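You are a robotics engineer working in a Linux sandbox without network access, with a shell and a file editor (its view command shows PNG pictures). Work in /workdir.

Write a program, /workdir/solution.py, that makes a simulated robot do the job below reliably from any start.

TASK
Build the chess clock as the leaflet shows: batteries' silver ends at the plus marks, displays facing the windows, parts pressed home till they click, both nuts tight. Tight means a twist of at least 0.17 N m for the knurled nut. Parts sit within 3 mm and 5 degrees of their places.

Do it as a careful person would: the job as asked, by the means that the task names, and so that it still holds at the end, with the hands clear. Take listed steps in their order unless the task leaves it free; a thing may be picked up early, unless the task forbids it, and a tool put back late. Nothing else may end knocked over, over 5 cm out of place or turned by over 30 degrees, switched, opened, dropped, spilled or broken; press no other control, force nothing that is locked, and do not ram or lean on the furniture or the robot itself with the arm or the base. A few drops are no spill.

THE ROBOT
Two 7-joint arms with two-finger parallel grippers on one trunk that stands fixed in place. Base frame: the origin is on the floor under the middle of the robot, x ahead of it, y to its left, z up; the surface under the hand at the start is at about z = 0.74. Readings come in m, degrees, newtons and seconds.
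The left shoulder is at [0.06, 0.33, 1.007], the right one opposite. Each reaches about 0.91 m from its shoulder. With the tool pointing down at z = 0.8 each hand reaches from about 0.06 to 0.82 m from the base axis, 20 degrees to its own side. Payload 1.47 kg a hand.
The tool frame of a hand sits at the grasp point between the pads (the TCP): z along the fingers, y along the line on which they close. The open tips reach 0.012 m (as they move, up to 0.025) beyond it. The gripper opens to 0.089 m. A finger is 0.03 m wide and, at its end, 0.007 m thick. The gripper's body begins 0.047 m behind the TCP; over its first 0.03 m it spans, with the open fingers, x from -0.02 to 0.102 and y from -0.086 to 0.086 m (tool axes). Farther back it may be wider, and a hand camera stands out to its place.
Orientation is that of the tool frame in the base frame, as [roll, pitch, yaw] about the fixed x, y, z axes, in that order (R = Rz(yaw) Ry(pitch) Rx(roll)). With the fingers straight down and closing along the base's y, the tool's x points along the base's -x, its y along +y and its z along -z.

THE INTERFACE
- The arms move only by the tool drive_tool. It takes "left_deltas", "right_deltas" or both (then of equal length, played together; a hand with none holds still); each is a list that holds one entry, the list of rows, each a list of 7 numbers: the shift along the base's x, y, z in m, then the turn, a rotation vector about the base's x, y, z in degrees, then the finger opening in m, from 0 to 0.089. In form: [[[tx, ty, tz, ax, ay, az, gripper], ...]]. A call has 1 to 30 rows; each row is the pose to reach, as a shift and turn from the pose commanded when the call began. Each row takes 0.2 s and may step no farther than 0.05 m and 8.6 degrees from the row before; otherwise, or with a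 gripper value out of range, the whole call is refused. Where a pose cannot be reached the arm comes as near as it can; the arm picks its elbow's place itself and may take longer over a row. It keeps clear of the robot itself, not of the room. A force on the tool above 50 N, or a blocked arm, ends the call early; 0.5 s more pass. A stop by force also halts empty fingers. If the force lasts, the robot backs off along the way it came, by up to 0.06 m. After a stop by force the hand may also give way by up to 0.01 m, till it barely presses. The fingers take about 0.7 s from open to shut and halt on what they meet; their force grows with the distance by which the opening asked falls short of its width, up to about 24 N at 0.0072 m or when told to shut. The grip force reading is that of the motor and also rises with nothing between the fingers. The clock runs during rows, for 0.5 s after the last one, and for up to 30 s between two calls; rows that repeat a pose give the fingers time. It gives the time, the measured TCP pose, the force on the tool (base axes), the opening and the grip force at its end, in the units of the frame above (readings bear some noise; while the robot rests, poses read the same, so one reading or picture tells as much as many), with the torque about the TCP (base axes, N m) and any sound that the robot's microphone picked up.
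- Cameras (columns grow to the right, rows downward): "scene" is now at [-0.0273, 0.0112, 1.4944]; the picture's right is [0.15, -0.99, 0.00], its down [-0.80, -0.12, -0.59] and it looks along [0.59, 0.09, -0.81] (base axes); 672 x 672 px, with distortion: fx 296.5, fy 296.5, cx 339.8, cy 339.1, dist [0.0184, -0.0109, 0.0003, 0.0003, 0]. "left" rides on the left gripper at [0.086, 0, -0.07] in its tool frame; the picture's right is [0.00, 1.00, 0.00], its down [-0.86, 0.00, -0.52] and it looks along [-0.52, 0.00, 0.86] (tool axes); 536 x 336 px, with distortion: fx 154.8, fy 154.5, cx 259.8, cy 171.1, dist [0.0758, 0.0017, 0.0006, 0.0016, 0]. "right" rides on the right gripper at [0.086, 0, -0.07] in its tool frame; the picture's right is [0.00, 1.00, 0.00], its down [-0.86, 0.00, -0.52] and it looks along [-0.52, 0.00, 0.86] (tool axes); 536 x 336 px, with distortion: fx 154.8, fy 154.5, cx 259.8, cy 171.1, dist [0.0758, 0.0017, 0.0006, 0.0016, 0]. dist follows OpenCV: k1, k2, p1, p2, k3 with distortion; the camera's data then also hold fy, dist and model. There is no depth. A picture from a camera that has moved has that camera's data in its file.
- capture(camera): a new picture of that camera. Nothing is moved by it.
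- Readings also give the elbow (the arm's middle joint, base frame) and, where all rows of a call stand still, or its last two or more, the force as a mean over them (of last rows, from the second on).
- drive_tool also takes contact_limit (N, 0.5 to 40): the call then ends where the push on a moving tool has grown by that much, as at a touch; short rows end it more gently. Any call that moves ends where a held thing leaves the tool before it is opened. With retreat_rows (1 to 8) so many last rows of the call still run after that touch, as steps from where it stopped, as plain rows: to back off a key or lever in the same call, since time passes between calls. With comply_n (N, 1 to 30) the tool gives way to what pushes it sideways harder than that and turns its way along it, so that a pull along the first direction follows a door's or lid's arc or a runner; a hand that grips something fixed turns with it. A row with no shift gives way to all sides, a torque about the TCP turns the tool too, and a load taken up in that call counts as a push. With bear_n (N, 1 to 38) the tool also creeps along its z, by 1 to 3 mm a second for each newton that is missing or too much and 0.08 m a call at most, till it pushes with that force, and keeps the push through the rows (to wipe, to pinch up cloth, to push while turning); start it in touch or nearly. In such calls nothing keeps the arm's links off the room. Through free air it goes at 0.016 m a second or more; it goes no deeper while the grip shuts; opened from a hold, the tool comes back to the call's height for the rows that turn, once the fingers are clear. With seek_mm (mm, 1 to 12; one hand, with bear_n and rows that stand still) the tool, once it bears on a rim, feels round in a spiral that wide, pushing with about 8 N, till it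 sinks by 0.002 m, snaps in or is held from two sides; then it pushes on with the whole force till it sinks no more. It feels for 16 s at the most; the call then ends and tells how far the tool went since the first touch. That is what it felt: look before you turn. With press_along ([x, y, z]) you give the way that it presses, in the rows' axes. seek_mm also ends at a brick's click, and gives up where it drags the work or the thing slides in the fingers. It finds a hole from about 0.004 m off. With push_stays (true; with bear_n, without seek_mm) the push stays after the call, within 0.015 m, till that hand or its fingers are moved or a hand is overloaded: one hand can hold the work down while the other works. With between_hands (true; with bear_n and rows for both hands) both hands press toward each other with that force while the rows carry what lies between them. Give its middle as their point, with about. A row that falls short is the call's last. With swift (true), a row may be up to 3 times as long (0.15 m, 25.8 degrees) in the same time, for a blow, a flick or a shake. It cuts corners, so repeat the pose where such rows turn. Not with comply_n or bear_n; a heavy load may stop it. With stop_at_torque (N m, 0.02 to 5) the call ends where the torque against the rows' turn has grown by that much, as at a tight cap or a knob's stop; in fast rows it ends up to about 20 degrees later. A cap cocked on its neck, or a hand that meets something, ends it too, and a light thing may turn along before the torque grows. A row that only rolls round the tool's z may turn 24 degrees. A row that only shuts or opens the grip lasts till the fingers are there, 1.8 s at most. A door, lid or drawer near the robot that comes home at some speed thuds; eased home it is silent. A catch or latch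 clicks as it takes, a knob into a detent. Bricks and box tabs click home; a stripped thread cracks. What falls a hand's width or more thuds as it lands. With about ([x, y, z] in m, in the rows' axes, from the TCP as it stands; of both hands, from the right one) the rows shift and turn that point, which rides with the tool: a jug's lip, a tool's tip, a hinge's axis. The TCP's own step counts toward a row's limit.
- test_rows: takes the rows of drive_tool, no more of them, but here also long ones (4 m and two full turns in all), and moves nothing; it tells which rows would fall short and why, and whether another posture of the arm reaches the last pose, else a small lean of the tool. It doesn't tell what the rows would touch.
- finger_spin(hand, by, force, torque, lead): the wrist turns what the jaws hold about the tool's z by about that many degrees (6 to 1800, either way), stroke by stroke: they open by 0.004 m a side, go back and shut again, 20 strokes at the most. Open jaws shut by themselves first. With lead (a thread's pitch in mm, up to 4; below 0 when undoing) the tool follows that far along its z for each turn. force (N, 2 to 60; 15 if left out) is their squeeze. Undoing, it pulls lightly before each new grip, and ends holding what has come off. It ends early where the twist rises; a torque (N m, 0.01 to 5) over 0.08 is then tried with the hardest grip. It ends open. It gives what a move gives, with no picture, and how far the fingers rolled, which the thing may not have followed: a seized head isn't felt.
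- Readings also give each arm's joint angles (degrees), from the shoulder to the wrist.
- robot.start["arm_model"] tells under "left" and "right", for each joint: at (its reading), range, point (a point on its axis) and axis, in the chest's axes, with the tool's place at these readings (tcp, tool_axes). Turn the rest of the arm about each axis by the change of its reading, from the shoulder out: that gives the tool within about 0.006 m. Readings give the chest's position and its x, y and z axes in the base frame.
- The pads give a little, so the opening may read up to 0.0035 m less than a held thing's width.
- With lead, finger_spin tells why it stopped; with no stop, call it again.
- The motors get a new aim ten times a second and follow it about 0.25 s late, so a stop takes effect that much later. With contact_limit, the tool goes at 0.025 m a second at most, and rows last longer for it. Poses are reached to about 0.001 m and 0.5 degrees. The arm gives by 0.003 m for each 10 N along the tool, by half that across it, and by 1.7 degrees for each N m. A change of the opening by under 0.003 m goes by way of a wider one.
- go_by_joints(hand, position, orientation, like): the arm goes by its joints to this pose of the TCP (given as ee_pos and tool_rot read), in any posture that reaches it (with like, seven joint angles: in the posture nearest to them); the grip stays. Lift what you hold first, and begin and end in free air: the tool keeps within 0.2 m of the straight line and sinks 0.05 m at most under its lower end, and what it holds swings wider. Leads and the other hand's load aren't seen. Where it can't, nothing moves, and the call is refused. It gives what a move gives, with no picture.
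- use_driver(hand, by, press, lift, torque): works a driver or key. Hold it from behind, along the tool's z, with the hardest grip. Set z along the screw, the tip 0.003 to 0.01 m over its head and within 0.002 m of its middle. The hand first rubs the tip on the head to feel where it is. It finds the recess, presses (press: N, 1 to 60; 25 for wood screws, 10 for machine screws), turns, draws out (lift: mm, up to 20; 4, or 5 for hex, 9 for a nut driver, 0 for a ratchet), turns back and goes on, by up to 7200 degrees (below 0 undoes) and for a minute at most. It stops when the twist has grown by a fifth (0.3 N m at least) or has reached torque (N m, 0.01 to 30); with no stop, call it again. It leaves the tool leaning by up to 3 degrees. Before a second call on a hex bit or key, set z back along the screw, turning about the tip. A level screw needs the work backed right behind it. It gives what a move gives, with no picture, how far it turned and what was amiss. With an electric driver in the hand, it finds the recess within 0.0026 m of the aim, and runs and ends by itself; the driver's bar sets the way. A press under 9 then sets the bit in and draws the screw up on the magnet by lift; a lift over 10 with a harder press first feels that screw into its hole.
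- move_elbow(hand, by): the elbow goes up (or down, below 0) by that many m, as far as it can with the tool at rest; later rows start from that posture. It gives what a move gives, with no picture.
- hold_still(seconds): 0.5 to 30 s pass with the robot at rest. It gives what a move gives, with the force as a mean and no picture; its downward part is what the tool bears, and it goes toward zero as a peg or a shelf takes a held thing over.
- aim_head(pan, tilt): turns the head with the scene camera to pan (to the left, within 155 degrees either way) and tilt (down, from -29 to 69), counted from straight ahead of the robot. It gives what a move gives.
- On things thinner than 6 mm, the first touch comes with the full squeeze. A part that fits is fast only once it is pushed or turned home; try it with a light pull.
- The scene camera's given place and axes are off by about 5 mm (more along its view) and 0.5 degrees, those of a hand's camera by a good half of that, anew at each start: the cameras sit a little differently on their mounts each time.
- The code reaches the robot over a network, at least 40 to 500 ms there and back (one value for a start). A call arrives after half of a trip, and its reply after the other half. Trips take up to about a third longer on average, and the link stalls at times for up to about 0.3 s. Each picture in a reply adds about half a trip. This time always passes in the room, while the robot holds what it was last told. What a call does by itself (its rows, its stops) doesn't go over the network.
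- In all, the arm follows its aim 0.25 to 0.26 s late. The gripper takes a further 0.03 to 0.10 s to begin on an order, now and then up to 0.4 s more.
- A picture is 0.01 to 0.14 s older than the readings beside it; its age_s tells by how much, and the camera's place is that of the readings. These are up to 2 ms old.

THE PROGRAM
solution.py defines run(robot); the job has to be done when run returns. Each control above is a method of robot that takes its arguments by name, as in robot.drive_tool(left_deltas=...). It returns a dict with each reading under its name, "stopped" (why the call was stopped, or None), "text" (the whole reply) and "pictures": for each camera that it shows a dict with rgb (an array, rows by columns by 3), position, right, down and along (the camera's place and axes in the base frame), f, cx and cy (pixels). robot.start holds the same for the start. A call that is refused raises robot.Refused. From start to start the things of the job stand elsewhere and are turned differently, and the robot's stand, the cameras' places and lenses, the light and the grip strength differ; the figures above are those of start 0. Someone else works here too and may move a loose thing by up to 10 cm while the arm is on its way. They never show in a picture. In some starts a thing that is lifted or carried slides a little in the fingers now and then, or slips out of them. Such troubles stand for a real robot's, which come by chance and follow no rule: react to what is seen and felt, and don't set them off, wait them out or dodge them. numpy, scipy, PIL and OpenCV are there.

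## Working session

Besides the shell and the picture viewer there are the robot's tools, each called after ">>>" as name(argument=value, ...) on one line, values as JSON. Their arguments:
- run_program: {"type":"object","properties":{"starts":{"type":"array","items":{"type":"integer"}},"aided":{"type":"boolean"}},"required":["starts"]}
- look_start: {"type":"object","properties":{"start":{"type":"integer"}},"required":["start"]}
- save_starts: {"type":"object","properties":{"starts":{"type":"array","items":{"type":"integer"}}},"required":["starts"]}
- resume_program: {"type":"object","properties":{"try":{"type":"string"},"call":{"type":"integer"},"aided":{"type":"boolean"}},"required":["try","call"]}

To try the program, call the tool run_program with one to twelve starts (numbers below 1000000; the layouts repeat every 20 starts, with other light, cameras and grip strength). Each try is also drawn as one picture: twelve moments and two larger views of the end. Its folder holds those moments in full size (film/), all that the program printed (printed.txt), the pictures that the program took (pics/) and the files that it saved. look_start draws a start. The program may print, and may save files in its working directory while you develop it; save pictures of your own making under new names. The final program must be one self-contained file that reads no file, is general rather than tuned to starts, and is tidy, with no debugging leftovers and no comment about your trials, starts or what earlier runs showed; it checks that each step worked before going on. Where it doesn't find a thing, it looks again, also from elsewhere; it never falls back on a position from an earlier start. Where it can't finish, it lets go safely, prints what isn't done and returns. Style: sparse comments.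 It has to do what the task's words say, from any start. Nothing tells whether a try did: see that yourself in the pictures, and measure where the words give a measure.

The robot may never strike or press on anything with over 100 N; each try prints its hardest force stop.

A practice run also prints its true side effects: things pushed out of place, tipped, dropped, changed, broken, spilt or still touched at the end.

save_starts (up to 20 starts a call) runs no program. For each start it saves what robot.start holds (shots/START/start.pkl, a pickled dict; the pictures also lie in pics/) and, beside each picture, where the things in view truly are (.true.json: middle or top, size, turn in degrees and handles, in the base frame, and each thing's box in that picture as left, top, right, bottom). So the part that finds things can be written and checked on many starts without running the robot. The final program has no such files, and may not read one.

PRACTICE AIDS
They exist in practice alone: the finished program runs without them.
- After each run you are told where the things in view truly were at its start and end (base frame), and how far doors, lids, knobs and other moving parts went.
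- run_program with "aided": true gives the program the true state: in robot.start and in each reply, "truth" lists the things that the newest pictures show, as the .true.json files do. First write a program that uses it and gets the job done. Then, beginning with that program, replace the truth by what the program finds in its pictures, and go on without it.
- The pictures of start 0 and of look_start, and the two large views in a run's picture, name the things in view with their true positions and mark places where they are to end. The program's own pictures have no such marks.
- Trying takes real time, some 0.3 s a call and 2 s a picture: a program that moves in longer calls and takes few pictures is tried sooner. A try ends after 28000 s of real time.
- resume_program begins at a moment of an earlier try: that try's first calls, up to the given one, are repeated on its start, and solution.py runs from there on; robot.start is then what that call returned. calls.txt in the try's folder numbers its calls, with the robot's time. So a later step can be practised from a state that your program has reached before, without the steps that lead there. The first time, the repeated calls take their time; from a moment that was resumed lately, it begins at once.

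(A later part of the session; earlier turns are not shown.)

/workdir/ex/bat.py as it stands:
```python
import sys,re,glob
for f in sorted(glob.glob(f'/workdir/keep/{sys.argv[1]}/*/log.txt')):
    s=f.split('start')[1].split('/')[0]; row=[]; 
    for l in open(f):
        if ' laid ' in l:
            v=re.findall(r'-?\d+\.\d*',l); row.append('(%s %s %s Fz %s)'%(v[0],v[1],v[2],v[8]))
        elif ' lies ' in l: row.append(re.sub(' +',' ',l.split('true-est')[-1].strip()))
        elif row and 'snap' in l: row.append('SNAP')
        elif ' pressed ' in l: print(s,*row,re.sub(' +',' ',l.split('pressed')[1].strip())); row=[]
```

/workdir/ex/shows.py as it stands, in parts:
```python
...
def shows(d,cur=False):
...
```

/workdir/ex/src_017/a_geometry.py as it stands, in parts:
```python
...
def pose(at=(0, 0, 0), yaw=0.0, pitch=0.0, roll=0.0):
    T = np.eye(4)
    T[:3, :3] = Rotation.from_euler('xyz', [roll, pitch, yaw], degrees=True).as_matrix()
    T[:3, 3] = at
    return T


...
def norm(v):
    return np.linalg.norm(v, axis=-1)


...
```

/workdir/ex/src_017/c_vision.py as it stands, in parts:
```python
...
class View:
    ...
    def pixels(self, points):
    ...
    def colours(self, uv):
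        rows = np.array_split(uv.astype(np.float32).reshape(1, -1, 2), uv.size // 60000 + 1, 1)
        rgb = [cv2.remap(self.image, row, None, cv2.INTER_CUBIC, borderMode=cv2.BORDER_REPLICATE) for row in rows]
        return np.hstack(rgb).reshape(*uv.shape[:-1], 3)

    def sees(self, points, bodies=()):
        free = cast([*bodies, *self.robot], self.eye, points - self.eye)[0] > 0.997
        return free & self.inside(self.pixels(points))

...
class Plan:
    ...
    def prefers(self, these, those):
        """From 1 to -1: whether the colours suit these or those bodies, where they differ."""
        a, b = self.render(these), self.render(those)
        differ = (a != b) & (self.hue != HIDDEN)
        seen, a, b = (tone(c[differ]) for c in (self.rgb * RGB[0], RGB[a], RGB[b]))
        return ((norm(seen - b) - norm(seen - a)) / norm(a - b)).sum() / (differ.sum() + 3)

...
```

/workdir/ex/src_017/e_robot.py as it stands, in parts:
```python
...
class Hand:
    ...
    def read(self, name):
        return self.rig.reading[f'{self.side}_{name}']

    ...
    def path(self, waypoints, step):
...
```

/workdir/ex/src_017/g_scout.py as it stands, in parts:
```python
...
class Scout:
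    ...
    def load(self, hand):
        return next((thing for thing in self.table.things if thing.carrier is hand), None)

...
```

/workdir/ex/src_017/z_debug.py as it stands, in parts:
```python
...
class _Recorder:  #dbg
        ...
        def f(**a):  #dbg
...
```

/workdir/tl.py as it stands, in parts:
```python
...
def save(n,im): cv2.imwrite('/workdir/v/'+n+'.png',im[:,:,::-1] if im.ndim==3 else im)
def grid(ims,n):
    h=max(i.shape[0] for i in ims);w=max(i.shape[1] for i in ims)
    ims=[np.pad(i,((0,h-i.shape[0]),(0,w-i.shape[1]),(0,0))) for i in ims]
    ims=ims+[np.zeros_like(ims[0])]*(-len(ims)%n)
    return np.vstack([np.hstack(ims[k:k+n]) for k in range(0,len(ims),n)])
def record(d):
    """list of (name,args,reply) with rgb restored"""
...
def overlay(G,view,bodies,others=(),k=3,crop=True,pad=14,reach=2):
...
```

View /workdir/v/a.png

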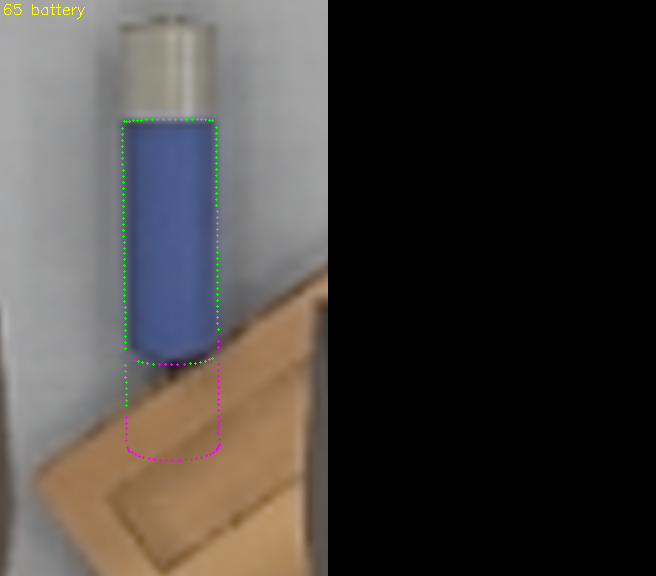

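```bash
cd /workdir; rm ex/bat.py; for r in 016 017; do for f in keep/$r/*/log.txt; do echo -n "$(echo $f | sed 's/.*start//; s/\/.*//'): "; grep -h " orient " $f | awk '{printf "%s %s ", substr($3,1,1), $NF}'; echo; done; done; sed -n '/^class Plan/,/^class Evidence/p' src/c_vision.py; cat ex/shows.py
```

```text
1: b 0.32 r 0.3 t -0.12 s 0.36 d 0.37 d 0.43 b -0.06 b 0.7 s 0.0 
11: b 0.31 r 0.29 t 0.08 s 0.35 d 0.37 d 0.33 b -0.59 b -0.43 b 0.19 
12: b 0.27 t 0.08 r 0.34 s 0.23 d 0.36 d 0.22 b -0.61 b -0.25 
13: b 0.2 r 0.34 t -0.13 s -0.27 d 0.29 d 0.27 b -0.58 b -0.23 
16: b 0.18 r 0.25 t 0.04 s 0.37 d 0.47 d 0.41 b 0.69 b -0.22 
19: b 0.21 
2: b 0.23 r 0.37 t 0.1 s 0.31 d 0.32 d 0.3 b -0.54 b -0.69 
4: b 0.24 t -0.06 r -0.03 s 0.37 d 0.38 d 0.36 b 0.62 b -0.03 
5: b 0.2 t 0.15 r 0.35 s -0.26 d 0.21 d 0.28 b -0.07 b 0.59 b 0.21 r 0.0 
7: b 0.23 r 0.27 t -0.03 s -0.28 d 0.29 d 0.45 b 0.43 b -0.62 
8: b 0.27 t 0.11 r 0.32 s 0.33 d 0.34 d 0.34 b 0.24 b -0.52 
9: b 0.19 r 0.31 t 0.15 s 0.26 d 0.56 d 0.52 b 0.64 b -0.5 
0: b 0.23 t -0.02 r 0.22 s -0.28 d 0.33 d 0.27 b 0.68 b -0.62 
1: b 0.33 r 0.3 t -0.18 s 0.37 d 0.36 d 0.44 b -0.05 b 0.74 
10: b 0.28 r 0.33 t -0.1 s 0.41 d 0.5 d 0.37 b 0.76 b 0.73 
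11: b 0.3 r 0.29 t 0.07 s 0.34 d 0.35 d 0.33 b -0.52 b -0.28 
12: b 0.27 t 0.08 r 0.34 s 0.23 d 0.36 d 0.22 b -0.6 b -0.29 
19: b 0.2 t 0.09 r 0.3 s -0.33 d 0.34 d 0.37 b 0.56 b -0.35 
3: b 0.19 r 0.32 t -0.07 s -0.3 d 0.35 d 0.28 b -0.5 b 0.64 
4: b 0.26 r -0.02 t -0.08 s 0.38 d 0.39 d 0.38 b -0.45 b 0.19 
5: b 0.2 t 0.1 r 0.34 s -0.27 d 0.22 d 0.28 b -0.08 b 0.57 
6: b 0.2 r 0.31 t -0.01 s 0.29 d 0.33 d 0.3 b 0.46 b 0.78 
7: b 0.22 r 0.28 t -0.05 s -0.28 d 0.27 d 0.48 b 0.44 b -0.58 
9: b 0.19 r 0.31 t 0.15 s 0.26 d 0.56 d 0.52 b 0.6 b -0.44 
class Plan:
    """A square of a level plane as one view shows it, with known bodies blanked out."""

    def __init__(self, view, centre, radius, cell, known=()):
        self.view, self.cell = view, cell
        ticks = np.arange(-int(radius / cell), int(radius / cell) + 1) * cell
        self.grid = centre + np.stack(np.meshgrid(ticks, ticks, [0.0], indexing='ij'), -1)[:, :, 0]
        uv = view.pixels(self.grid)
        shown = view.inside(uv) & (self.render(view.robot) == 0)
        rgb = view.colours(uv)
        self.rgb = rgb / commonest_grey(rgb[shown & (norm(self.grid - centre) < 0.2)], view.grey)
        self.known = self.render(known) > 0
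        self.every_hue = np.where(shown, hues(self.rgb), HIDDEN)
        self.hue = np.where(self.known, HIDDEN, self.every_hue)

    def render(self, bodies):
        eye = self.view.eye
        return cast(bodies, eye, self.grid.reshape(-1, 3) - eye)[1].reshape(self.grid.shape[:2])

    def prefers(self, these, those):
        """From 1 to -1: whether the colours suit these or those bodies, where they differ."""
        a, b = self.render(these), self.render(those)
        differ = (a != b) & (self.hue != HIDDEN)
        seen, a, b = (tone(c[differ]) for c in (self.rgb * RGB[0], RGB[a], RGB[b]))
        return ((norm(seen - b) - norm(seen - a)) / norm(a - b)).sum() / (differ.sum() + 3)

    def match(self, bodies, key):
        """How well the bodies suit the picture when shifted; gives the best score and shift."""
        eye, origin, size = self.view.eye, self.grid[0, 0], len(self.grid)
        rays = np.concatenate([carry(T, s.corners) for s, T in bodies]) - eye
        if rays[:, 2].max() > -0.01:
            return -1.0, np.zeros(3)
        cells = (eye + rays * (origin[2] - eye[2]) / rays[:, 2:] - origin)[:, :2] / self.cell
        low, high = np.floor(cells.min(0)).astype(int) - 4, np.ceil(cells.max(0)).astype(int) + 5
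        if (high - low).max() > size:
            return -1.0, np.zeros(3)
        cells = np.stack(np.mgrid[low[0]:high[0], low[1]:high[1], :1], -1)[:, :, 0]
        depth, material, _ = cast(bodies, eye, origin + cells.reshape(-1, 3) * self.cell - eye)
        solid = np.isfinite(depth).reshape(cells.shape[:2])
        hue = HUE[material].reshape(solid.shape)
        rim = cv2.dilate(solid.astype(np.uint8), np.ones((7, 7), np.uint8)).astype(bool) & (hue == GREY)
        area = max((hue != GREY).sum(), 1)
        templates = {h: (hue == h) / area for h in {key, *np.unique(hue)} - {GREY}}
        templates[key] -= 0.7 * rim / max(rim.sum(), 1)
        templates[HIDDEN] = 0.4 * (hue != GREY) / area
        total = sum(cv2.matchTemplate((self.hue == h).astype(np.float32), t.astype(np.float32), cv2.TM_CCORR)
                    for h, t in templates.items())
        best = np.unravel_index(total.argmax(), total.shape)
        return float(total[best]), np.append(best - low, 0) * self.cell

    def blobs(self, key):
        """The middle, area and colour of each patch of that hue that no known body explains."""
        label = cv2.connectedComponents((self.every_hue == key).astype(np.uint8))[1]
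        masks = (label == i for i in np.nonzero(np.bincount(label.ravel()) >= 4)[0] if i)
        return [(self.grid[m].mean(0), m.sum() * self.cell ** 2, np.median(self.rgb[m], 0))
                for m in masks if self.known[m].mean() < 0.4]


# ---------------------------------------------------------------- fitting models to edges

def find_edges(view, bodies, others, reach):
    """Pairs the bodies' visible outline with picture edges up to reach pixels away.

    Any change of colour will do where the background is unknown (others is None) or a white part may be shaded.
    """
    eye, scene = view.eye, [*bodies, *(others or ()), *view.robot]
    outlines = [(*s.outline(carry(inv(T), eye)), T) for s, T in bodies]
    points = np.concatenate([carry(T, p) for p, _, T in outlines])
    tangents = np.concatenate([t @ T[:3, :3].T for _, t, T in outlines])
    keep = view.inside(view.pixels(points), reach + 2)
    keep[keep] = cast(scene, eye, points[keep] - eye)[0] > 0.997
    points, tangents = points[keep], tangents[keep]

    uv = view.pixels(points)
    slope = np.stack([view.pixels(points + e * 1e-5) - uv for e in np.eye(3)], 2) / 1e-5
    along = np.einsum('nij,nj->ni', slope, tangents)
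    normal = unit(along[:, ::-1] * (-1, 1))
    gradient = np.einsum('ni,nij->nj', normal, slope)
    pixel = gradient / (norm(gradient)[:, None] ** 2 + 1e-9)
    flanks = np.concatenate([points + k * pixel - eye for k in (-1.5, -0.15, 0.15, 1.5)])
    _, material, body = (a.reshape(4, -1) for a in cast(scene, eye, flanks))
    contrast = RGB[material[2]] - RGB[material[1]]
    keep = ((material[0] == material[1]) & (material[2] == material[3]) & (norm(contrast) > 1)
            & (norm(along) > 0.3 * norm(gradient)))
    if not keep.any():
        return np.zeros((0, 3)), np.zeros((0, 3)), np.zeros(0), np.zeros(0)

    steps = np.arange(-reach - 1, reach + 1.1, 0.5)
    profile = view.colours(uv[keep, None] + steps[:, None] * normal[keep, None]) * (150 / view.grey)
    change = profile[:, 2:] - profile[:, :-2]
    vague = np.isin(material[1:3, keep], [MATERIALS.index('ivory')] + [0] * (others is None)).any(0)
    rise = np.where(vague[:, None], norm(change) - 2, np.einsum('nsc,nc->ns', change, unit(contrast[keep])))
    before, here, after = rise[:, :-2], rise[:, 1:-1], rise[:, 2:]
    peaks = np.where((here >= before) & (here >= after), here, 0)
    best = np.arange(len(rise)), (peaks * (1 - 0.3 * np.abs(steps[2:-2]) / reach)).argmax(1)
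    bend = np.minimum(before[best] - 2 * here[best] + after[best], -1e-6)
    offset = steps[2:-2][best[1]] + np.clip(0.25 * (before[best] - after[best]) / bend, -0.25, 0.25)
    return points[keep], gradient[keep], offset, np.clip((peaks[best] - 3) / 12, 0, 1)


@dataclass
class Fit:
    pose: np.ndarray
    support: float      # the share of the outline that lies on an edge
    count: int

    def weight(self):
        return self.support * np.sqrt(self.count)


def fit(members, start, shots, slack, reaches=(4, 3, 2, 2), mounts=()):
    """Moves a rigid group of (shape, place in the group) until its outline lies on the pictures' edges.

    A shot is (view, frame, other bodies); the pose is relative to the frame. slack is the expected
    error along and about the frame's axes, in m and degrees. Camera mounts listed are corrected too.
    """
    T, moved = start, np.zeros(6)
    middle = np.mean([carry(place, s.middle) for s, place in members], 0)
    scale = np.array([*slack[:3], *np.radians(slack[3:]), *[0.004, 0.004, 0.004, 0.007, 0.007, 0.007] * len(mounts)])
    for reach in reaches:
        rows, offsets, weights = [], [], []
        for view, frame, others in shots:
            bodies = [(s, frame @ T @ place) for s, place in members]
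            points, gradient, offset, weight = find_edges(view, bodies, others, reach)
            lever = np.cross(points - carry(frame @ T, middle), gradient)
            row = [gradient @ frame[:3, :3], lever @ frame[:3, :3]]
            for mount in mounts:
                axes = -view.camera[:3, :3] * (mount is view.mount)
                row += [gradient @ axes, np.cross(points - view.eye, gradient) @ axes]
            rows.append(np.hstack(row) * scale)
            offsets.append(offset)
            weights.append(weight)
        J, offset, weight = np.concatenate(rows), np.concatenate(offsets), np.concatenate(weights)
        trust = 0.5 * weight / (1 + (offset / max(0.5, reach - 2)) ** 2)
        state = np.concatenate([moved, *mounts]) / np.maximum(scale, 1e-9)
        covariance = inv(J.T @ (J * trust[:, None]) + np.eye(len(scale)))
        change = covariance @ (J.T @ (trust * offset) - state) * scale
        moved += change[:6]
        T = shift(*change[:3]) @ turned(T, change[3:6], carry(T, middle))
        for i, mount in enumerate(mounts, 1):
            mount += change[6 * i:6 * i + 6]
    return Fit(T, ((np.abs(offset) < 0.8) & (weight > 0.15)).sum() / max(len(offset), 1), len(offset))


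# ---------------------------------------------------------------- finding a part in any attitude

class Evidence:
"""python3 ex/shows.py RUNDIR tagregex from to [cols] [size]: overlays saved by _show"""
import sys,re,pickle;sys.path[:0]=['/workdir']
import tl,cv2,numpy as np
def shows(d,cur=False):
    G={'__name__':'__main__'};exec(tl.src() if cur else open(d+'/solution.py').read(),G);rec=tl.record(d);f=open(d+'/shows.pkl','rb');out=[]
    B=lambda l:[(G['KINDS'][n].shape,T) for n,T in l]
    try:
        while True:
            n,vn,tag,given,mount,rob,b,o=pickle.load(f)
            v=G['View'](list(rec[vn][2]['pictures'].values())[0],mount,[(G['gripper'](w),T) for w,T in rob]);v.given=given
            out.append((n,tag,v,B(b),B(o),[x[0] for x in b]))
    except EOFError:pass
    return G,out
if __name__=='__main__':
    a=sys.argv;ims=[];S=int(a[6]) if len(a)>6 else 380
    for d in a[1].split(','):
      G,out=shows(d)
      for n,tag,v,b,o,names in out:
        if re.search(a[2],tag+':'+names[0]) and int(a[3])<=n<=int(a[4]):
            sz=max(tl.overlay(G,v,b,o,k=1).shape[:2]);im=tl.overlay(G,v,b,o,k=max(2,min(8,S//sz)))
            if max(im.shape)>S:im=cv2.resize(im,None,fx=S/max(im.shape),fy=S/max(im.shape),interpolation=cv2.INTER_AREA)
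            im=im.copy();cv2.putText(im,f'{n} {tag}',(2,14),0,.5,(255,255,0),1);ims.append(im)
    tl.save('a',tl.grid(ims,int(a[5]) if len(a)>5 else 4))
```

```bash
cd /workdir && cat tl.py | head -60; cat > ex/t_orient.py <<'EOF'
import sys,glob;sys.path[:0]=['/workdir','/workdir/ex']
import numpy as np, shows as S
for d in sorted(glob.glob('keep/017/*'))+['keep/016/016_start4','keep/016/016_start16']:
    G,out=S.shows(d,True);row=[]
    for n,tag,v,b,o,names in out:
        if tag!='battery':continue
        sh,T=b[0];pivot=sh.centre[0];half=G['turned'](G['SAME'],np.pi*G['UP'],pivot)
        dist=G['norm'](G['carry'](T,sh.middle)-v.eye);cell=0.7*dist/v.lens[0,0]
        plan=G['Plan'](v,G['carry'](T,pivot),1.6*sh.radius,cell,o)
        row.append('%d:%.2f(%d)'%(n,plan.prefers([(sh,T)],[(sh,T@half)]),dist*100))
    print(d.split('_')[-1],*row)
EOF
OMP_NUM_THREADS=1 python3 ex/t_orient.py
```

```text
import pickle,json,cv2,numpy as np,glob,os
def ray(p,u,v):
    K=np.array([[p['f'],0,p['cx']],[0,p['fy'],p['cy']],[0,0,1.]])
    xy=cv2.undistortPointsIter(np.array([[[u,v]]],float),K,np.array(p['dist'],float),None,None,(3,50,1e-9))[0,0]
    d=xy[0]*np.array(p['right'])+xy[1]*np.array(p['down'])+np.array(p['along'])
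    return d/np.linalg.norm(d)
def atz(p,u,v,z):
    d=ray(p,u,v);o=np.array(p['position']);return o+d*(z-o[2])/d[2]
def tri(obs):
    A=np.zeros((3,3));b=np.zeros(3)
    for p,u,v in obs:
        d=ray(p,u,v);M=np.eye(3)-np.outer(d,d);A+=M;b+=M@np.array(p['position'])
    return np.linalg.solve(A,b)
def proj(p,P):
    P=np.asarray(P,float)-np.array(p['position'])
    z=P@np.array(p['along']);x=P@np.array(p['right'])/z;y=P@np.array(p['down'])/z
    k1,k2,p1,p2,k3=p['dist'];r2=x*x+y*y;k=1+k1*r2+k2*r2*r2
    return np.stack([(x*k+2*p1*x*y+p2*(r2+2*x*x))*p['f']+p['cx'],(y*k+p1*(r2+2*y*y)+2*p2*x*y)*p['fy']+p['cy']],-1)
def load(f):
    f=f.replace('.png','');p=json.load(open(f+'.json'));p['rgb']=cv2.imread(f+'.png')[:,:,::-1].copy()
    for k in ('position','right','down','along','dist'):p[k]=np.array(p[k],float)
    return p
def start(s): return pickle.load(open(f'/workdir/shots/{s}/start.pkl','rb'))
def warp(p,o,ex,ey,w,h,res):
    I,J=np.meshgrid(np.arange(int(h/res))*res,np.arange(int(w/res))*res,indexing='ij')
    uv=proj(p,np.array(o)+J[...,None]*np.array(ex)+I[...,None]*np.array(ey)).astype('f')
    return cv2.remap(p['rgb'],uv[...,0],uv[...,1],cv2.INTER_CUBIC)
def save(n,im): cv2.imwrite('/workdir/v/'+n+'.png',im[:,:,::-1] if im.ndim==3 else im)
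def grid(ims,n):
    h=max(i.shape[0] for i in ims);w=max(i.shape[1] for i in ims)
    ims=[np.pad(i,((0,h-i.shape[0]),(0,w-i.shape[1]),(0,0))) for i in ims]
    ims=ims+[np.zeros_like(ims[0])]*(-len(ims)%n)
    return np.vstack([np.hstack(ims[k:k+n]) for k in range(0,len(ims),n)])
def record(d):
    """list of (name,args,reply) with rgb restored"""
    out=[];f=open(d+'/record.pkl','rb')
    try:
        while True: out.append(pickle.load(f))
    except EOFError: pass
    for c in('left','right','scene'):
        fs=sorted(glob.glob(f'{d}/pics/*_{c}.png'),key=lambda s:int(os.path.basename(s).split('_')[0]))
        ps=[o['pictures'][c] for n,a,o in out if c in o['pictures']]
        if len(fs)!=len(ps): print('PIC COUNT',c,len(fs),len(ps))
        for p,x in zip(ps,fs): p['rgb']=cv2.imread(x)[:,:,::-1].copy()
    return out
def src(*names):
    return ''.join(open(f).read() for f in sorted(glob.glob('/workdir/src/*.py')) if not names or os.path.basename(f)[0] in names[0])
def overlay(G,view,bodies,others=(),k=3,crop=True,pad=14,reach=2):
    pts,g,off,w=G['find_edges'](view,bodies,others,reach)
    im=cv2.resize(np.clip(view.image*(150/view.grey),0,255),None,fx=k,fy=k,interpolation=cv2.INTER_CUBIC)
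    im=(255*(np.clip(im,0,255)/255)**.75).astype(np.uint8)
    uv=view.pixels(pts) if len(pts) else np.zeros((0,2))
    for (u,v),o,ww in zip(uv,off,w):
        c=(0,255,0) if abs(o)<.8 and ww>.15 else (255,0,255)
        cv2.circle(im,(int(round((u+.5)*k-.5)),int(round((v+.5)*k-.5))),0 if k<5 else 1,c,-1)
    if crop:
        uv=view.pixels(np.concatenate([G['carry'](T,s.corners) for s,T in bodies]))
        lo=np.clip(uv.min(0)-pad,0,np.array(view.image.shape[1::-1])-10).astype(int)*k;hi=np.maximum(uv.max(0)+pad,10).astype(int)*k
        im=im[lo[1]:hi[1],lo[0]:hi[0]]
    return im
start0 61:0.38(23) 376:0.67(17) 400:0.81(16)
start1 65:-0.32(18) 108:0.59(17) 168:0.36(21) 172:0.63(17) 176:0.24(16) 195:0.42(21) 200:0.63(17) 204:0.25(16)
start10 155:0.77(17) 177:0.72(17)
start11 81:0.54(25) 81:0.29(27) 216:0.14(17) 237:0.22(18)
start12 63:0.54(29) 254:0.63(17) 279:0.33(17)
start19 123:0.56(18) 146:0.29(17)
start3
start4 59:0.85(18) 81:0.28(17)
start5 125:0.67(17) 146:-0.06(17) 410:0.68(18)
start6 154:0.77(17) 177:0.54(17)
start7 104:0.44(18) 121:0.24(17) 145:0.54(17)
start9 58:0.62(25) 132:0.67(17) 160:0.64(17)
start4 415:0.84(16) 684:0.41(19)
start16 722:0.75(28)
```

```bash
cd /workdir && sed -n 1,80p src/b_models.py | cut -c1-170 | grep -v "^$" | head -75; grep -n "def tone" -A6 src/*.py; cat > ex/t_orient2.py <<'EOF'
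import sys,glob,cv2;sys.path[:0]=['/workdir','/workdir/ex']
import numpy as np, shows as S, tl
ims=[]
for s,ns in {5:(125,146),11:(216,237),7:(121,),4:(81,),19:(146,),12:(279,)}.items():
    G,out=S.shows(f'keep/017/017_start{s}',True)
    for n,tag,v,b,o,names in out:
        if tag=='battery' and n in ns:
            im=tl.overlay(G,v,b,o,k=4,pad=16).copy();cv2.putText(im,f'{s}:{n}',(2,14),0,.5,(255,255,0),1);ims.append(im)
tl.save('a',tl.grid(ims,8))
EOF
OMP_NUM_THREADS=1 python3 ex/t_orient2.py
```

```text
# ---------------------------------------------------------------- the kit
# Each origin is the middle of the underside. The board's x points from the windows to the studs.
SIDES = (1, -1)
STEMS = ((30, 0), (-30, 0), (0, 52), (0, -52))
def board_solids():
    yield box('green', 0, 0, 4, 10, 89.7, 183.7)
    yield box('black', 0, 24, 10, 18, 16, 16)
    yield box('hole', 0, 24, 18, 18.01, 8.6, 8.6)
    yield box('black', 0, -14, 10, 18, 18, 24)
    for x, y in STEMS:
        yield box('black', x, y, 10, 52, 10, 10)
        yield disc('white', x, y, 52, 74, 6.4)
    for s in SIDES:
        yield box('black', -30, 44 * s, 10, 18, 8, 38)
        yield box('hole', -30, 44 * s, 18, 18.01, 2.2, 32.6)
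        yield box('hole', 6.3 * s, -14, 18, 18.01, 1.9, 19.2)
        yield box('black', 27.5, 42 * s, 10, 12, 8, 52)
        yield disc('steel', 40, 87 * s, 60, 74, 6)
        for e in SIDES:
            yield box('green', 38 * e, 85 * s, 10, 60, 13.7, 13.7)
            yield box('groove', 39 * e, 80.49 * s, 10, 60.01, 4.7, 5)
            yield box('groove', 33.24 * e, 86 * s, 10, 60.01, 4.5, 4.7)
            yield box('steel', 27.5, 42 * s + 26.8 * e, 23.9, 24, 11, 2)
            yield box('white', 13, 42 * s + 22 * e, 10, 10.2, 2.3, 8.5)
            for x in (19.3, 35.7):
                yield box('groove', x, 42 * s + 17 * e, 10, 18, 1.2, 5.5)
def button_shape(colour, diameter):
    return Shape(disc(colour, 0, 0, 0, 13, diameter - 0.4), disc(colour, 0, 0, 13, 16, diameter - 4.5),
                 disc('hole', 0, 0, -0.01, 0, 6.8))
BOARD = Shape(*board_solids())
BUZZER = Shape(disc('black', 0, 0, 6, 16.2, 15), box('plug', 0, 0, 0, 6, 8, 8), disc('white', 0, 0, 16.2, 16.4, 2.6))
TIMER = Shape(box('blue', 0, 0, 8, 10, 24, 16), box('black', 0, 0, 10, 13.2, 12.4, 10),
              *(box('black', 0, 6.3 * s, 5.6, 8, 20, 2.4) for s in SIDES),
              *(box('brass', 0, 6.3 * s, 0, 5.6, 18.6, 1) for s in SIDES))
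BATTERY = Shape(rod('blue', -25.2, 9.9, 7, 14), rod('steel', 9.9, 24.1, 7, 14), rod('steel', 24.1, 25.2, 7, 5))
DISPLAY = Shape(box('black', 0, 0, 6, 38, 52, 7), box('lcd', 0, -3.5, 10.5, 35, 48, 0.2),
                box('brass', 0, 0, 0, 6, 32, 1.6))
LONG_PANEL = Shape(box('wood', 0, 0, 0, 50, 163, 4))
SHORT_PANEL = Shape(box('wood', 0, 0, 0, 50, 69.6, 4))
WINDOW_PANEL = Shape(box('wood', 0, 0, 0, 13, 163, 4), box('wood', 0, 0, 37, 50, 163, 4),
                     box('wood', 0, 0, 13, 37, 42, 4), *(box('wood', 74.25 * s, 0, 13, 37, 14.5, 4) for s in SIDES))
TOP_PANEL = Shape(box('wood', 0, 0, 0, 5, 194, 100), box('wood', 0, 0, 5, 19, 34, 14),
                  *(disc('hole', y, x, 5, 5.01, 9.1) for x, y in STEMS),
                  *(disc('hole', 87 * s, 40, 5, 5.01, 7.3) for s in SIDES))
NUT = Shape(disc('brass', 0, 0, 5, 13, 24.4), disc('brass', 0, 0, 0, 5, 15), disc('hole', 0, 0, 13, 13.01, 6.5))
RACK = Shape(box('rack', 0, -0.5, 0, 16, 190, 125))
STAND = Shape(box('rack', 0, 0, 0, 9, 160, 36))
TRAY = Shape(box('rack', 0, 0, 0, 6, 76, 70))
def tip_reach(opening):
    """How far the finger tips stand beyond the TCP."""
    return np.sqrt(0.055 ** 2 - (opening / 2 - 0.009) ** 2) - 0.030
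@lru_cache(maxsize=None)
def _gripper(width):
    tip = tip_reach(width * MM) / MM
    solids = [box('white', 7, 0, -160, -47, 66, 106), box('black', 78, 0, -112, -74, 80, 36),
              box('black', -42, 0, -120, -80, 40, 50)]
    for s in SIDES:
        solids += [box('black', 0, s * (width / 2 + 3.6), tip - 43, tip, 30.6, 7.2),
                   box('black', 0, s * (width / 2 + 10.4), tip - 52, tip - 8, 18, 6.4),
                   box('black', 0, s * (width / 2 + 8), tip - 76, tip - 43, 30, 12),
                   box('black', 0, s * (width / 2 + 24), tip - 76, tip - 52, 18, 22),
                   box('black', 0, s * (width / 2.6 + 43), tip - 100, tip - 62, 18, 22)]
    return Shape(*solids)
def gripper(opening):
    return _gripper(round(opening / MM))
src/c_vision.py:78:def tone(rgb):
src/c_vision.py-79-    """A colour with most of its brightness taken out."""
src/c_vision.py-80-    level = np.log(np.abs(rgb) + 8)
src/c_vision.py-81-    return level - 0.8 * level.mean(-1, keepdims=True)
src/c_vision.py-82-
src/c_vision.py-83-
src/c_vision.py-84-class Plan:
```

View /workdir/v/a.png

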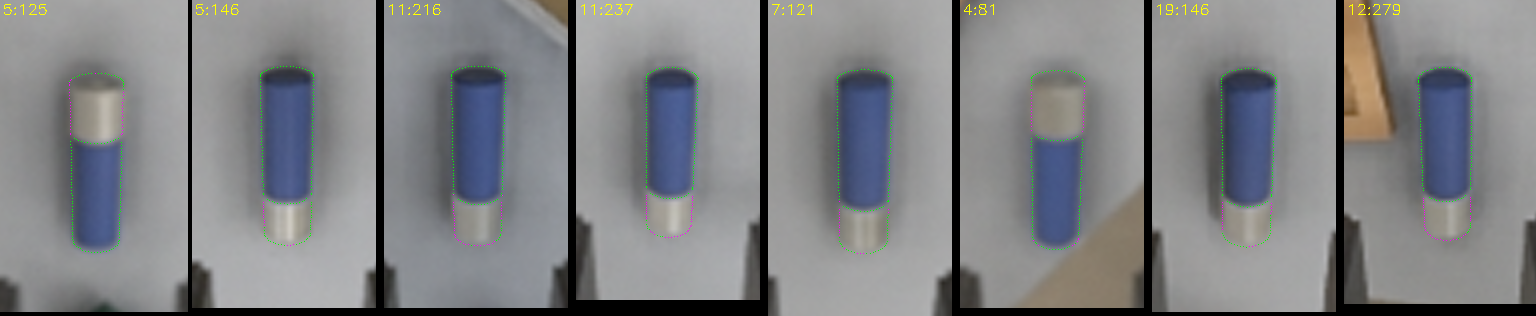

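```bash
cd /workdir && sed -n '/^class View/,/^def tone/p' src/c_vision.py | grep -v "^$" | head -75; cat > ex/t_orient3.py <<'EOF'
import sys,glob,cv2,pickle,os;sys.path[:0]=['/workdir','/workdir/ex']
import numpy as np, shows as S, tl
data=[]
for d in sorted(glob.glob('keep/01[467]/*start*')):
    try: G,out=S.shows(d,True)
    except Exception as e: print(d,e);continue
    rec=tl.record(d);f=open(d+'/shows.pkl','rb');seen=set();sh=G['BATTERY']
    for (n,tag,v,b,o,names) in out:
        vn=pickle.load(f)[1]
        if vn in seen or rec[vn][1].get('camera')=='scene' or tag in('shown',):continue
        seen.add(vn)
        for t in rec[vn][2].get('truth') or []:
            if t['name']!='battery' or t['centre'][2]>0.7475: continue
            c=np.array(t['centre']);dist=np.linalg.norm(c-v.eye)
            if dist>0.33:continue
            yaw=[x for k,x in t.items() if 'turn' in k or 'yaw' in k][0]
            oth=[(s,T) for s,T in o+b if s is not sh]
            T=G['pose']([c[0],c[1],0.74],yaw)
            if v.sees(G['carry'](T,sh.points[::5]),oth).mean()<0.6: continue
            r=G['fit']([(sh,G['SAME'])],T,[(v,G['SAME'],oth)],G['ON_TABLE'])
            if r.support<0.5 or G['apart'](sh,T,r.pose)>0.003: continue
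            P=G['carry'](r.pose,G['lattice']((np.arange(-45,45.1,1)-7.65)*1e-3,np.arange(-13,13.1,1)*1e-3,[0.007]))
            ok=v.sees(P,oth).reshape(91,27);rgb=v.colours(v.pixels(P)[None])[0].reshape(91,27,3)
            pivot=sh.centre[0];half=G['turned'](G['SAME'],np.pi*G['UP'],pivot)
            plan=G['Plan'](v,G['carry'](r.pose,pivot),1.6*sh.radius,0.7*dist/v.lens[0,0],oth)
            data.append(dict(d=d,n=vn,dist=dist,ok=ok,rgb=rgb,old=plan.prefers([(sh,r.pose)],[(sh,r.pose@half)]),eye=G['carry'](G['inv'](r.pose),v.eye)))
pickle.dump(data,open('ex/bat.pkl','wb'));print(len(data),np.percentile([x['old'] for x in data],[0,2,5,10,50]))
EOF
OMP_NUM_THREADS=1 python3 ex/t_orient3.py 2>&1 | tail -5
```

```text
class View:
    """A picture. mount is the camera's running correction, robot the robot's bodies in sight."""
    def __init__(self, picture, mount, robot):
        self.image = picture['rgb'].astype(np.float32)
        self.lens = np.array([[picture['f'], 0, picture['cx']],
                              [0, picture.get('fy', picture['f']), picture['cy']], [0, 0, 1]])
        self.distortion = np.array(picture.get('dist', np.zeros(5)), float)
        self.given = shift(*picture['position'])
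        axes = np.stack([picture['right'], picture['down'], picture['along']], 1)
        self.given[:3, :3] = Rotation.from_matrix(axes).as_matrix()
        self.mount, self.robot = mount, robot
        self.grey = commonest_grey(self.image[:len(self.image) * 2 // 3:3, ::3].reshape(-1, 3), np.full(3, 150.0))
    @property
    def camera(self):
        return self.given @ twist(self.mount)
    @property
    def eye(self):
        return self.camera[:3, 3]
    def pixels(self, points):
        q = carry(inv(self.camera), points)
        x, y = (q[..., i] / np.maximum(q[..., 2], 1e-3) for i in (0, 1))
        k1, k2, p1, p2, _ = self.distortion
        r2 = np.minimum(x * x + y * y, 4)
        k = 1 + k1 * r2 + k2 * r2 * r2
        bent = np.stack([x * k + 2 * p1 * x * y + p2 * (r2 + 2 * x * x),
                         y * k + p1 * (r2 + 2 * y * y) + 2 * p2 * x * y], -1)
        return np.clip(bent * self.lens.diagonal()[:2] + self.lens[:2, 2], -1e4, 1e4)
    def inside(self, uv, margin=2):
        return ((uv > margin) & (uv < np.array(self.image.shape[1::-1]) - 1 - margin)).all(-1)
    def colours(self, uv):
        rows = np.array_split(uv.astype(np.float32).reshape(1, -1, 2), uv.size // 60000 + 1, 1)
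        rgb = [cv2.remap(self.image, row, None, cv2.INTER_CUBIC, borderMode=cv2.BORDER_REPLICATE) for row in rows]
        return np.hstack(rgb).reshape(*uv.shape[:-1], 3)
    def sees(self, points, bodies=()):
        free = cast([*bodies, *self.robot], self.eye, points - self.eye)[0] > 0.997
        return free & self.inside(self.pixels(points))
    def brightness(self, points, bodies):
        """The mean brightness of those points that are in sight, relative to the table's."""
        points = points[self.sees(points, bodies)]
        return (self.colours(self.pixels(points)) / self.grey).mean() if len(points) else np.nan
def commonest_grey(rgb, guess):
    ratio = rgb / guess
    rgb = rgb[(ratio.min(1) > 0.72 * ratio.max(1)) & (ratio.min(1) > 0.5)]
    if len(rgb) < 50:
        return guess
    grey = np.median(rgb, 0)
    for _ in range(3):
        away = norm(rgb - grey)
        grey = rgb[away <= np.median(away)].mean(0)
    return grey
def hues(rgb):
    """Names colours that are given relative to the table's."""
    r, g, b = np.moveaxis(rgb, -1, 0)
    tests = [(g - r > 0.2 * g + 0.02) & (g > b), (b - r > 0.25 * b + 0.06) & (b > g), r - g > 0.4 * r + 0.08,
             r - b > 0.22 * r + 0.09, rgb.max(-1) < 0.56, rgb.min(-1) > 1.2]
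    return np.select(tests, [GREEN, BLUE, RED, WARM, BLACK, WHITE], GREY)
def tone(rgb):
680 [-0.34593809 -0.06981246  0.04105662  0.21311537  0.54317407]
```

```bash
cd /workdir && cat > ex/t_orient4.py <<'EOF'
import pickle,numpy as np,warnings,sys,cv2;warnings.simplefilter('ignore');sys.path[:0]=['/workdir'];import tl
D=pickle.load(open('ex/bat.pkl','rb'))
def ends(x,a=22,b=30):
    L=np.log(np.maximum(x['rgb'],1)+4);L[~x['ok']]=np.nan
    return L[45+a:45+b+1],L[45-b:45-a+1]
def warm(x):
    f=lambda e:np.nanmedian((e[...,0]-e[...,2])[:,10:17]);a,b=ends(x);return f(a)-f(b)
def warmrel(x):
    def f(e):
        w=e[...,0]-e[...,2];return np.nanmedian(w[:,10:17])-np.nanmedian(w[:,[0,1,2,24,25,26]])
    a,b=ends(x);return f(a)-f(b)
def flank(x):
    def f(e):
        p=np.nanmedian(e,0);base=np.linspace(p[2],p[24],23);return np.nanmean(np.linalg.norm(p[2:25]-base,axis=1)[4:19])
    a,b=ends(x);return f(a)-f(b)
def rough(x):
    def f(e):
        p=np.nanmedian(e,0);return np.nanmean(np.linalg.norm(p[6:]+p[:-6]-2*p[3:-3],axis=1)[3:-3])
    a,b=ends(x);return f(a)-f(b)
def old(x):return x['old']
for f in (old,warm,warmrel,flank,rough):
  for lo,hi in((0,.2),(.2,.4)):
    v=np.array([f(x) for x in D if lo<x['dist']<hi]);print(f.__name__,hi,len(v),'nan',np.isnan(v).sum(),'neg',(v<0).sum(),np.nanpercentile(v,[0,1,3,10,50]).round(3))
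bad=sorted([x for x in D if np.isfinite(warmrel(x))],key=warmrel)[:24]
tl.save('a',tl.grid([cv2.resize(np.clip(x['rgb']*np.where(x['ok'],1,.5)[...,None],0,255).astype(np.uint8),None,fx=2,fy=2) for x in bad],24));print([round(warmrel(x),3) for x in bad])
EOF
python3 ex/t_orient4.py
```

```text
old 0.2 215 nan 0 neg 15 [-0.309 -0.192 -0.062  0.141  0.558]
old 0.4 465 nan 0 neg 15 [-0.346 -0.131 -0.019  0.233  0.542]
warm 0.2 215 nan 13 neg 15 [-0.676 -0.668 -0.661  0.071  0.139]
warm 0.4 465 nan 47 neg 57 [-0.67  -0.651 -0.503 -0.099  0.132]
warmrel 0.2 215 nan 13 neg 5 [-0.232 -0.137  0.054  0.092  0.147]
warmrel 0.4 465 nan 48 neg 49 [-0.501 -0.358 -0.267 -0.021  0.134]
flank 0.2 215 nan 24 neg 15 [-0.669 -0.136 -0.047  0.021  0.209]
flank 0.4 465 nan 79 neg 68 [-0.639 -0.57  -0.308 -0.101  0.166]
rough 0.2 215 nan 13 neg 6 [-0.317 -0.071  0.006  0.101  0.262]
rough 0.4 465 nan 42 neg 56 [-0.614 -0.488 -0.371 -0.107  0.155]
[np.float32(-0.501), np.float32(-0.496), np.float32(-0.485), np.float32(-0.449), np.float32(-0.359), np.float32(-0.356), np.float32(-0.348), np.float32(-0.331), np.float32(-0.309), np.float32(-0.293), np.float32(-0.292), np.float32(-0.283), np.float32(-0.279), np.float32(-0.254), np.float32(-0.245), np.float32(-0.232), np.float32(-0.228), np.float32(-0.206), np.float32(-0.195), np.float32(-0.194), np.float32(-0.191), np.float32(-0.181), np.float32(-0.165), np.float32(-0.157)]
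```

View /workdir/v/a.png

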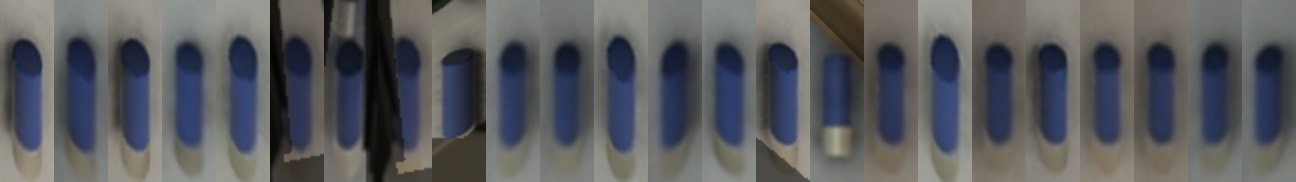

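```bash
cd /workdir && sed -i 's/np.arange(-13,13.1,1)\*1e-3,\[0.007\]/np.arange(-13,13.1,1)*1e-3,[0.0141]/' ex/t_orient3.py && sed -i "s/ok=ok,rgb=rgb,/ok=ok,rgb=rgb,grey=v.grey,/" ex/t_orient3.py && OMP_NUM_THREADS=1 python3 ex/t_orient3.py | tail -1; python3 - <<'EOF'
s=open('/workdir/ex/t_orient4.py').read()
s=s.replace("def old(x)","""def like(x):
    def f(e):
        w=e[...,0]-e[...,2];w=np.nanmedian(w[:,10:17])-np.nanmedian(w[:,[0,1,2,24,25,26]]);return np.nan_to_num(max(-.15,min(w,.42-w)),nan=0.07) if np.isfinite(w) else 0.07
    a,b=ends(x);return f(a)-f(b)
def like2(x):
    L=np.log(np.maximum(x['rgb'],1)+4);ref=np.median((L[...,0]-L[...,2])[:,[0,26]])
    def f(e):
        w=e[...,0]-e[...,2];w=np.nanmedian(w[:,10:17])-ref;return max(-.05,min(w,.42-w)) if np.isfinite(w) else 0.07
    a,b=ends(x);return f(a)-f(b)
def like3(x):
    L=np.log(np.maximum(x['rgb'],1)+4);W=L[...,0]-L[...,2]
    def f(w):
        w=w[:,10:17]-w[:,[0,26]].min(1)[:,None];return np.clip(np.minimum(w,.42-w),-.05,.15).mean()
    return f(W[67:76])-f(W[15:24])
def old(x)""").replace("(old,warm,warmrel,flank,rough)","(old,warmrel,like,like2,like3)").replace("isfinite(warmrel(x))],key=warmrel","isfinite(like(x))],key=like").replace("round(warmrel(x),3)","round(float(like(x)),2)")
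open('/workdir/ex/t_orient4.py','w').write(s)
EOF
python3 ex/t_orient4.py
```

```text
680 [-0.34593809 -0.06981246  0.04105662  0.21311537  0.54317407]
old 0.2 215 nan 0 neg 15 [-0.309 -0.192 -0.062  0.141  0.558]
old 0.4 465 nan 0 neg 15 [-0.346 -0.131 -0.019  0.233  0.542]
warmrel 0.2 215 nan 14 neg 5 [-0.371 -0.193  0.086  0.107  0.151]
warmrel 0.4 465 nan 56 neg 8 [-0.256 -0.019  0.037  0.093  0.146]
like 0.2 215 nan 0 neg 2 [-0.037  0.016  0.065  0.098  0.15 ]
like 0.4 465 nan 0 neg 13 [-0.147 -0.028  0.011  0.058  0.138]
like2 0.2 215 nan 0 neg 4 [-0.12  -0.049  0.065  0.092  0.148]
like2 0.4 465 nan 0 neg 19 [-0.12  -0.12  -0.021  0.079  0.148]
like3 0.2 215 nan 0 neg 1 [-0.011  0.037  0.07   0.106  0.14 ]
like3 0.4 465 nan 0 neg 7 [-0.043 -0.019  0.019  0.078  0.131]
[-0.15, -0.06, -0.04, -0.04, -0.04, -0.04, -0.02, -0.02, -0.02, -0.02, -0.01, -0.01, -0.01, -0.01, -0.0, 0.01, 0.01, 0.01, 0.01, 0.01, 0.02, 0.02, 0.02, 0.02]
```

View /workdir/v/a.png

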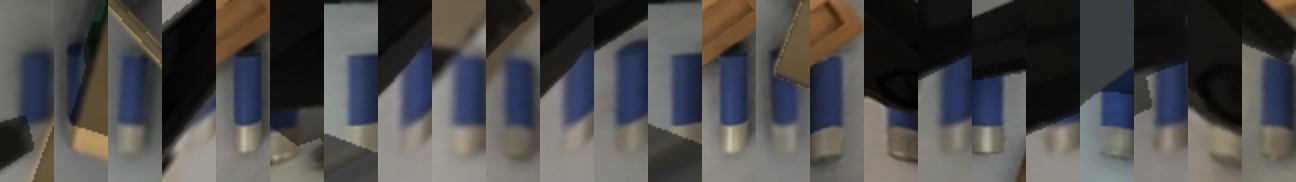

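```bash
cd /workdir && grep -n "track nut\|track yellow\|found nut\|found yellow" keep/017/017_start11/log.txt | cut -d: -f2 | cut -c1-60 | tr '\n' ';'; echo; F='^The\|PLAN\|resolve\|between\|gripped\|corner'; ./sl 017 11 403 420 150 | grep -v "$F"; echo; ./sl 017 19 450 465 150 | grep -v "$F"; ./sl 017 19 490 513 150 | grep -v "$F"; echo; ./sl 017 9 394 418 150 | grep -v "$F"; echo; ./sl 017 5 724 746 150 | grep -v "$F"; echo;  ./sl 017 12 500 517 150 | grep -v "$F"
```

```text
[48] found yellow button 0.81 [ 0.358 -0.238] 0 0;[62] found nut 0.92 [ 0.336 -0.532] 0 0;[72] track yellow button 0.59 136 -1.32 1.64 0.00 0.00 0.00 ;[161] track yellow button 0.58 137 -0.28 -0.41 0.00 0.00 0.0;[165] track yellow button 0.58 140 2.21 -1.07 0.00 0.00 0.00;[436] track nut 1.0 223 -0.22 -0.27 0.00 0.00 0.00 0.00;[493] track yellow button 0.56 142 -2.41 0.88 0.00 0.00 0.00;[496] track yellow button 0.46 133 -1.06 0.92 0.00 0.00 0.00;[500] track yellow button 0.46 134 -1.01 4.20 0.00 0.00 0.00;[504] track yellow button 0.47 133 4.08 4.83 0.00 0.00 0.00 ;[579] track yellow button 0.0 142 0.00 0.00 0.00 0.00 0.00 0;[579] found yellow button 0.87 [ 0.303 -0.368] 0 0;[582] track yellow button 1.0 143 0.07 0.47 0.00 0.00 0.00 0;
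[404] hold top panel 0.95 396 [-0. 0.7 -0. ] [-0. -0. 0.06] true-est [-0.1 -0.4 0.4]
[404] onward True 1.1 False
[407] hold top panel 0.83 350 [-0.9 -1.6 2.8] [ 0.01 -0.45 0.05] true-est [-0.5 -0. 1. ]
[407] TROUBLE top panel it has moved in the fingers
[409] hold top panel 0.9 368 [-0.2 0.1 0.7] [-0. 0.28 0.04] true-est [-0.6 0.5 0.6]
[416] shown 0.91 754 0.81 -0.08 -0.51 0.01 -0.37 0.38 true-est [0.3 0.2 0.7]

[452] hold yellow button 0.51 107 [-0.5 0.2 -0. ] [ 0. -0. 0.] true-est [ -74.2 -260.8 21.7]
[452] onward True 0.0 False
[454] hold yellow button 0.4 106 [-0.4 0.2 -0. ] [ 0. -0. 0.] true-est [-30. 51.3 32.6]
[454] TROUBLE yellow button it has moved in the fingers
[456] hold yellow button 0.66 83 [ 0.1 -0.6 0.1] [ 0. -0.01 0. ] true-est [-30.8 -50.8 65.2]
[463] shown 0.62 198 0.46 0.27 0.47 0.03 2.82 0.00 true-est [ 52.9 -227.6 192.1]
[491] hold red button 0.8 79 [-0.4 -0.8 0.1] [ 0. -0.01 0. ] true-est [ 0.6 -0.3 0.1]
[491] onward True 0.1 False
[493] hold red button 0.78 77 [-0.2 0.1 0.1] [ 0. -0.01 0. ] true-est [-0.2 -0.2 0.3]
 [495] r seek F[-1.0, -0.2, 0.8] w0.0166 went: [-0.0005, -0.0002, -0.0074] | r3: sank; the commanded pose is now the measured one
[495] seek -0.41 -0.18 -0.56 -0.20 0.28 -0.05
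[496] push -1.02 -0.47 -1.16 -0.20 0.48 -0.15
[496] TROUBLE red button it did not click home
[498] hold red button 0.74 86 [-1.1 0.3 -0. ] [-0. -0.01 -0. ] true-est [ 0.3 0.5 -0.7]
[505] shown 0.55 174 -1.11 0.02 0.45 -0.14 -7.33 -0.00 true-est [-1.2 0.6 -0.1]
[508] onward False 0.3 False
[510] hold red button 0.77 78 [-1.4 -0.4 -0.2] [ 0. -0.01 0. ] true-est [ 0.4 0.5 -0.1]
 [512] r seek F[-0.6, -0.8, 1.0] w0.0166 went: [-0.0008, -0.0001, -0.0077] | r3: sank; the commanded pose is now the measured one
[512] seek -0.54 -0.49 -0.89 0.06 0.53 -0.04
 [513] r {cl: 20} F[-7.2, -3.9, 12.2] w0.0166 heard: snap
[513] push -1.09 -0.58 -1.38 0.06 0.83 -0.14

[394] hold nut 0.89 183 [-0.3 0. 0.1] [ 0. 0.05 -0. ] true-est [ 1.2 -0.2 0. ]
[394] onward True 0.4 False
[396] hold nut 0.86 166 [0.1 0.3 0.1] [ 0. 0.02 -0. ] true-est [ 1.1 -0.8 -0.2]
 [399] l {cl: 2.5} F[-0.4, -0.2, -0.5] w0.0245 r6: CONTACT
[399] touch -0.12 0.39 10.91 -0.20 0.07 0.26
 [400] l {'bear_n': 2.5} F[-2.7, -1.1, 2.1] w0.0245 
[400] wiggle 0.01 0.06 11.02 0.20 -0.03 0.26
 [401] l {'bear_n': 2.5} F[-4.0, -1.8, 3.5] w0.0245 
[401] wiggle -0.17 0.11 10.82 0.30 -0.13 0.36
[401] TROUBLE nut it did not go on its stud
[403] hold nut 0.78 180 [ 0.2 -0.5 0.1] [ 0. 0.01 -0. ] true-est [1.1 0.2 0.1]
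[410] shown 0.68 375 -0.93 -0.02 0.48 -0.26 -0.35 0.00 true-est [0.1 0. 0.1]
[413] onward False 0.5 False
[415] hold nut 0.83 176 [-0.7 -0.2 -0. ] [0. 0.01 0. ] true-est [0.4 0.2 0.3]
 [417] l {cl: 2.5} F[-1.4, -2.3, 1.6] w0.0245 r7: CONTACT
[417] touch 0.59 0.33 6.15 -0.17 -0.06 0.13
 [418] finger l {'hand': 'left', 'by': 900, 'lead': 1.0, 'torque': 0.24} F[0.9, 1.2, -0.5] w0.038 fingers rolled: 900.0 | strokes: 6

[725] hold black button 0.98 101 [-0.1 -0.6 0.2] [ 0. 0.03 -0. ] true-est [-0.2 -0.4 0. ]
[725] onward True 0.0 False
[727] hold black button 1.0 96 [0.6 0.4 0.3] [-0. 0.02 0. ] true-est [ 0.5 0.1 -0.8]
 [729] r seek F[0.5, -0.7, 1.2] w0.0299 went: [-0.0009, -0.0004, -0.0081] | r3: sank; the commanded pose is now the measured one
[729] seek 0.26 -0.04 -0.96 0.10 -0.05 -0.24
[730] push -0.09 0.53 -1.56 0.20 0.05 -0.24
[730] TROUBLE black button it did not click home
[732] hold black button 0.98 98 [-1.2 -0.2 -0.4] [ 0. -0.03 -0. ] true-est [ 1.1 0. -1. ]
[742] shown 0.91 204 0.15 0.15 0.80 0.18 -8.94 0.01 true-est [-0.7 0.2 -1.1]
[745] onward False 0.0 False
 [746] r {} F[0.0, 0.9, -0.8] w0.0 heard: thud | r13: the held thing left the tool; the commanded pose is now the measured one
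[746] TROUBLE black button it has left the fingers
[746] LOST black button [ 0.5164 -0.079 0.9377]

[506] hold nut 0.51 160 [-0.4 0.4 0.1] [0. 0.03 0. ] true-est [ 0.9 -0.3 -1.1]
[514] shown 0.83 360 0.16 -0.34 -0.22 0.05 0.07 0.02 true-est [-0.4 0.3 -0.3]
[517] onward False 0.1 True
[517] SETDOWN nut [ 0.4708 -0.1794 0.7397] 0.0 6.429025057547514e-06
```

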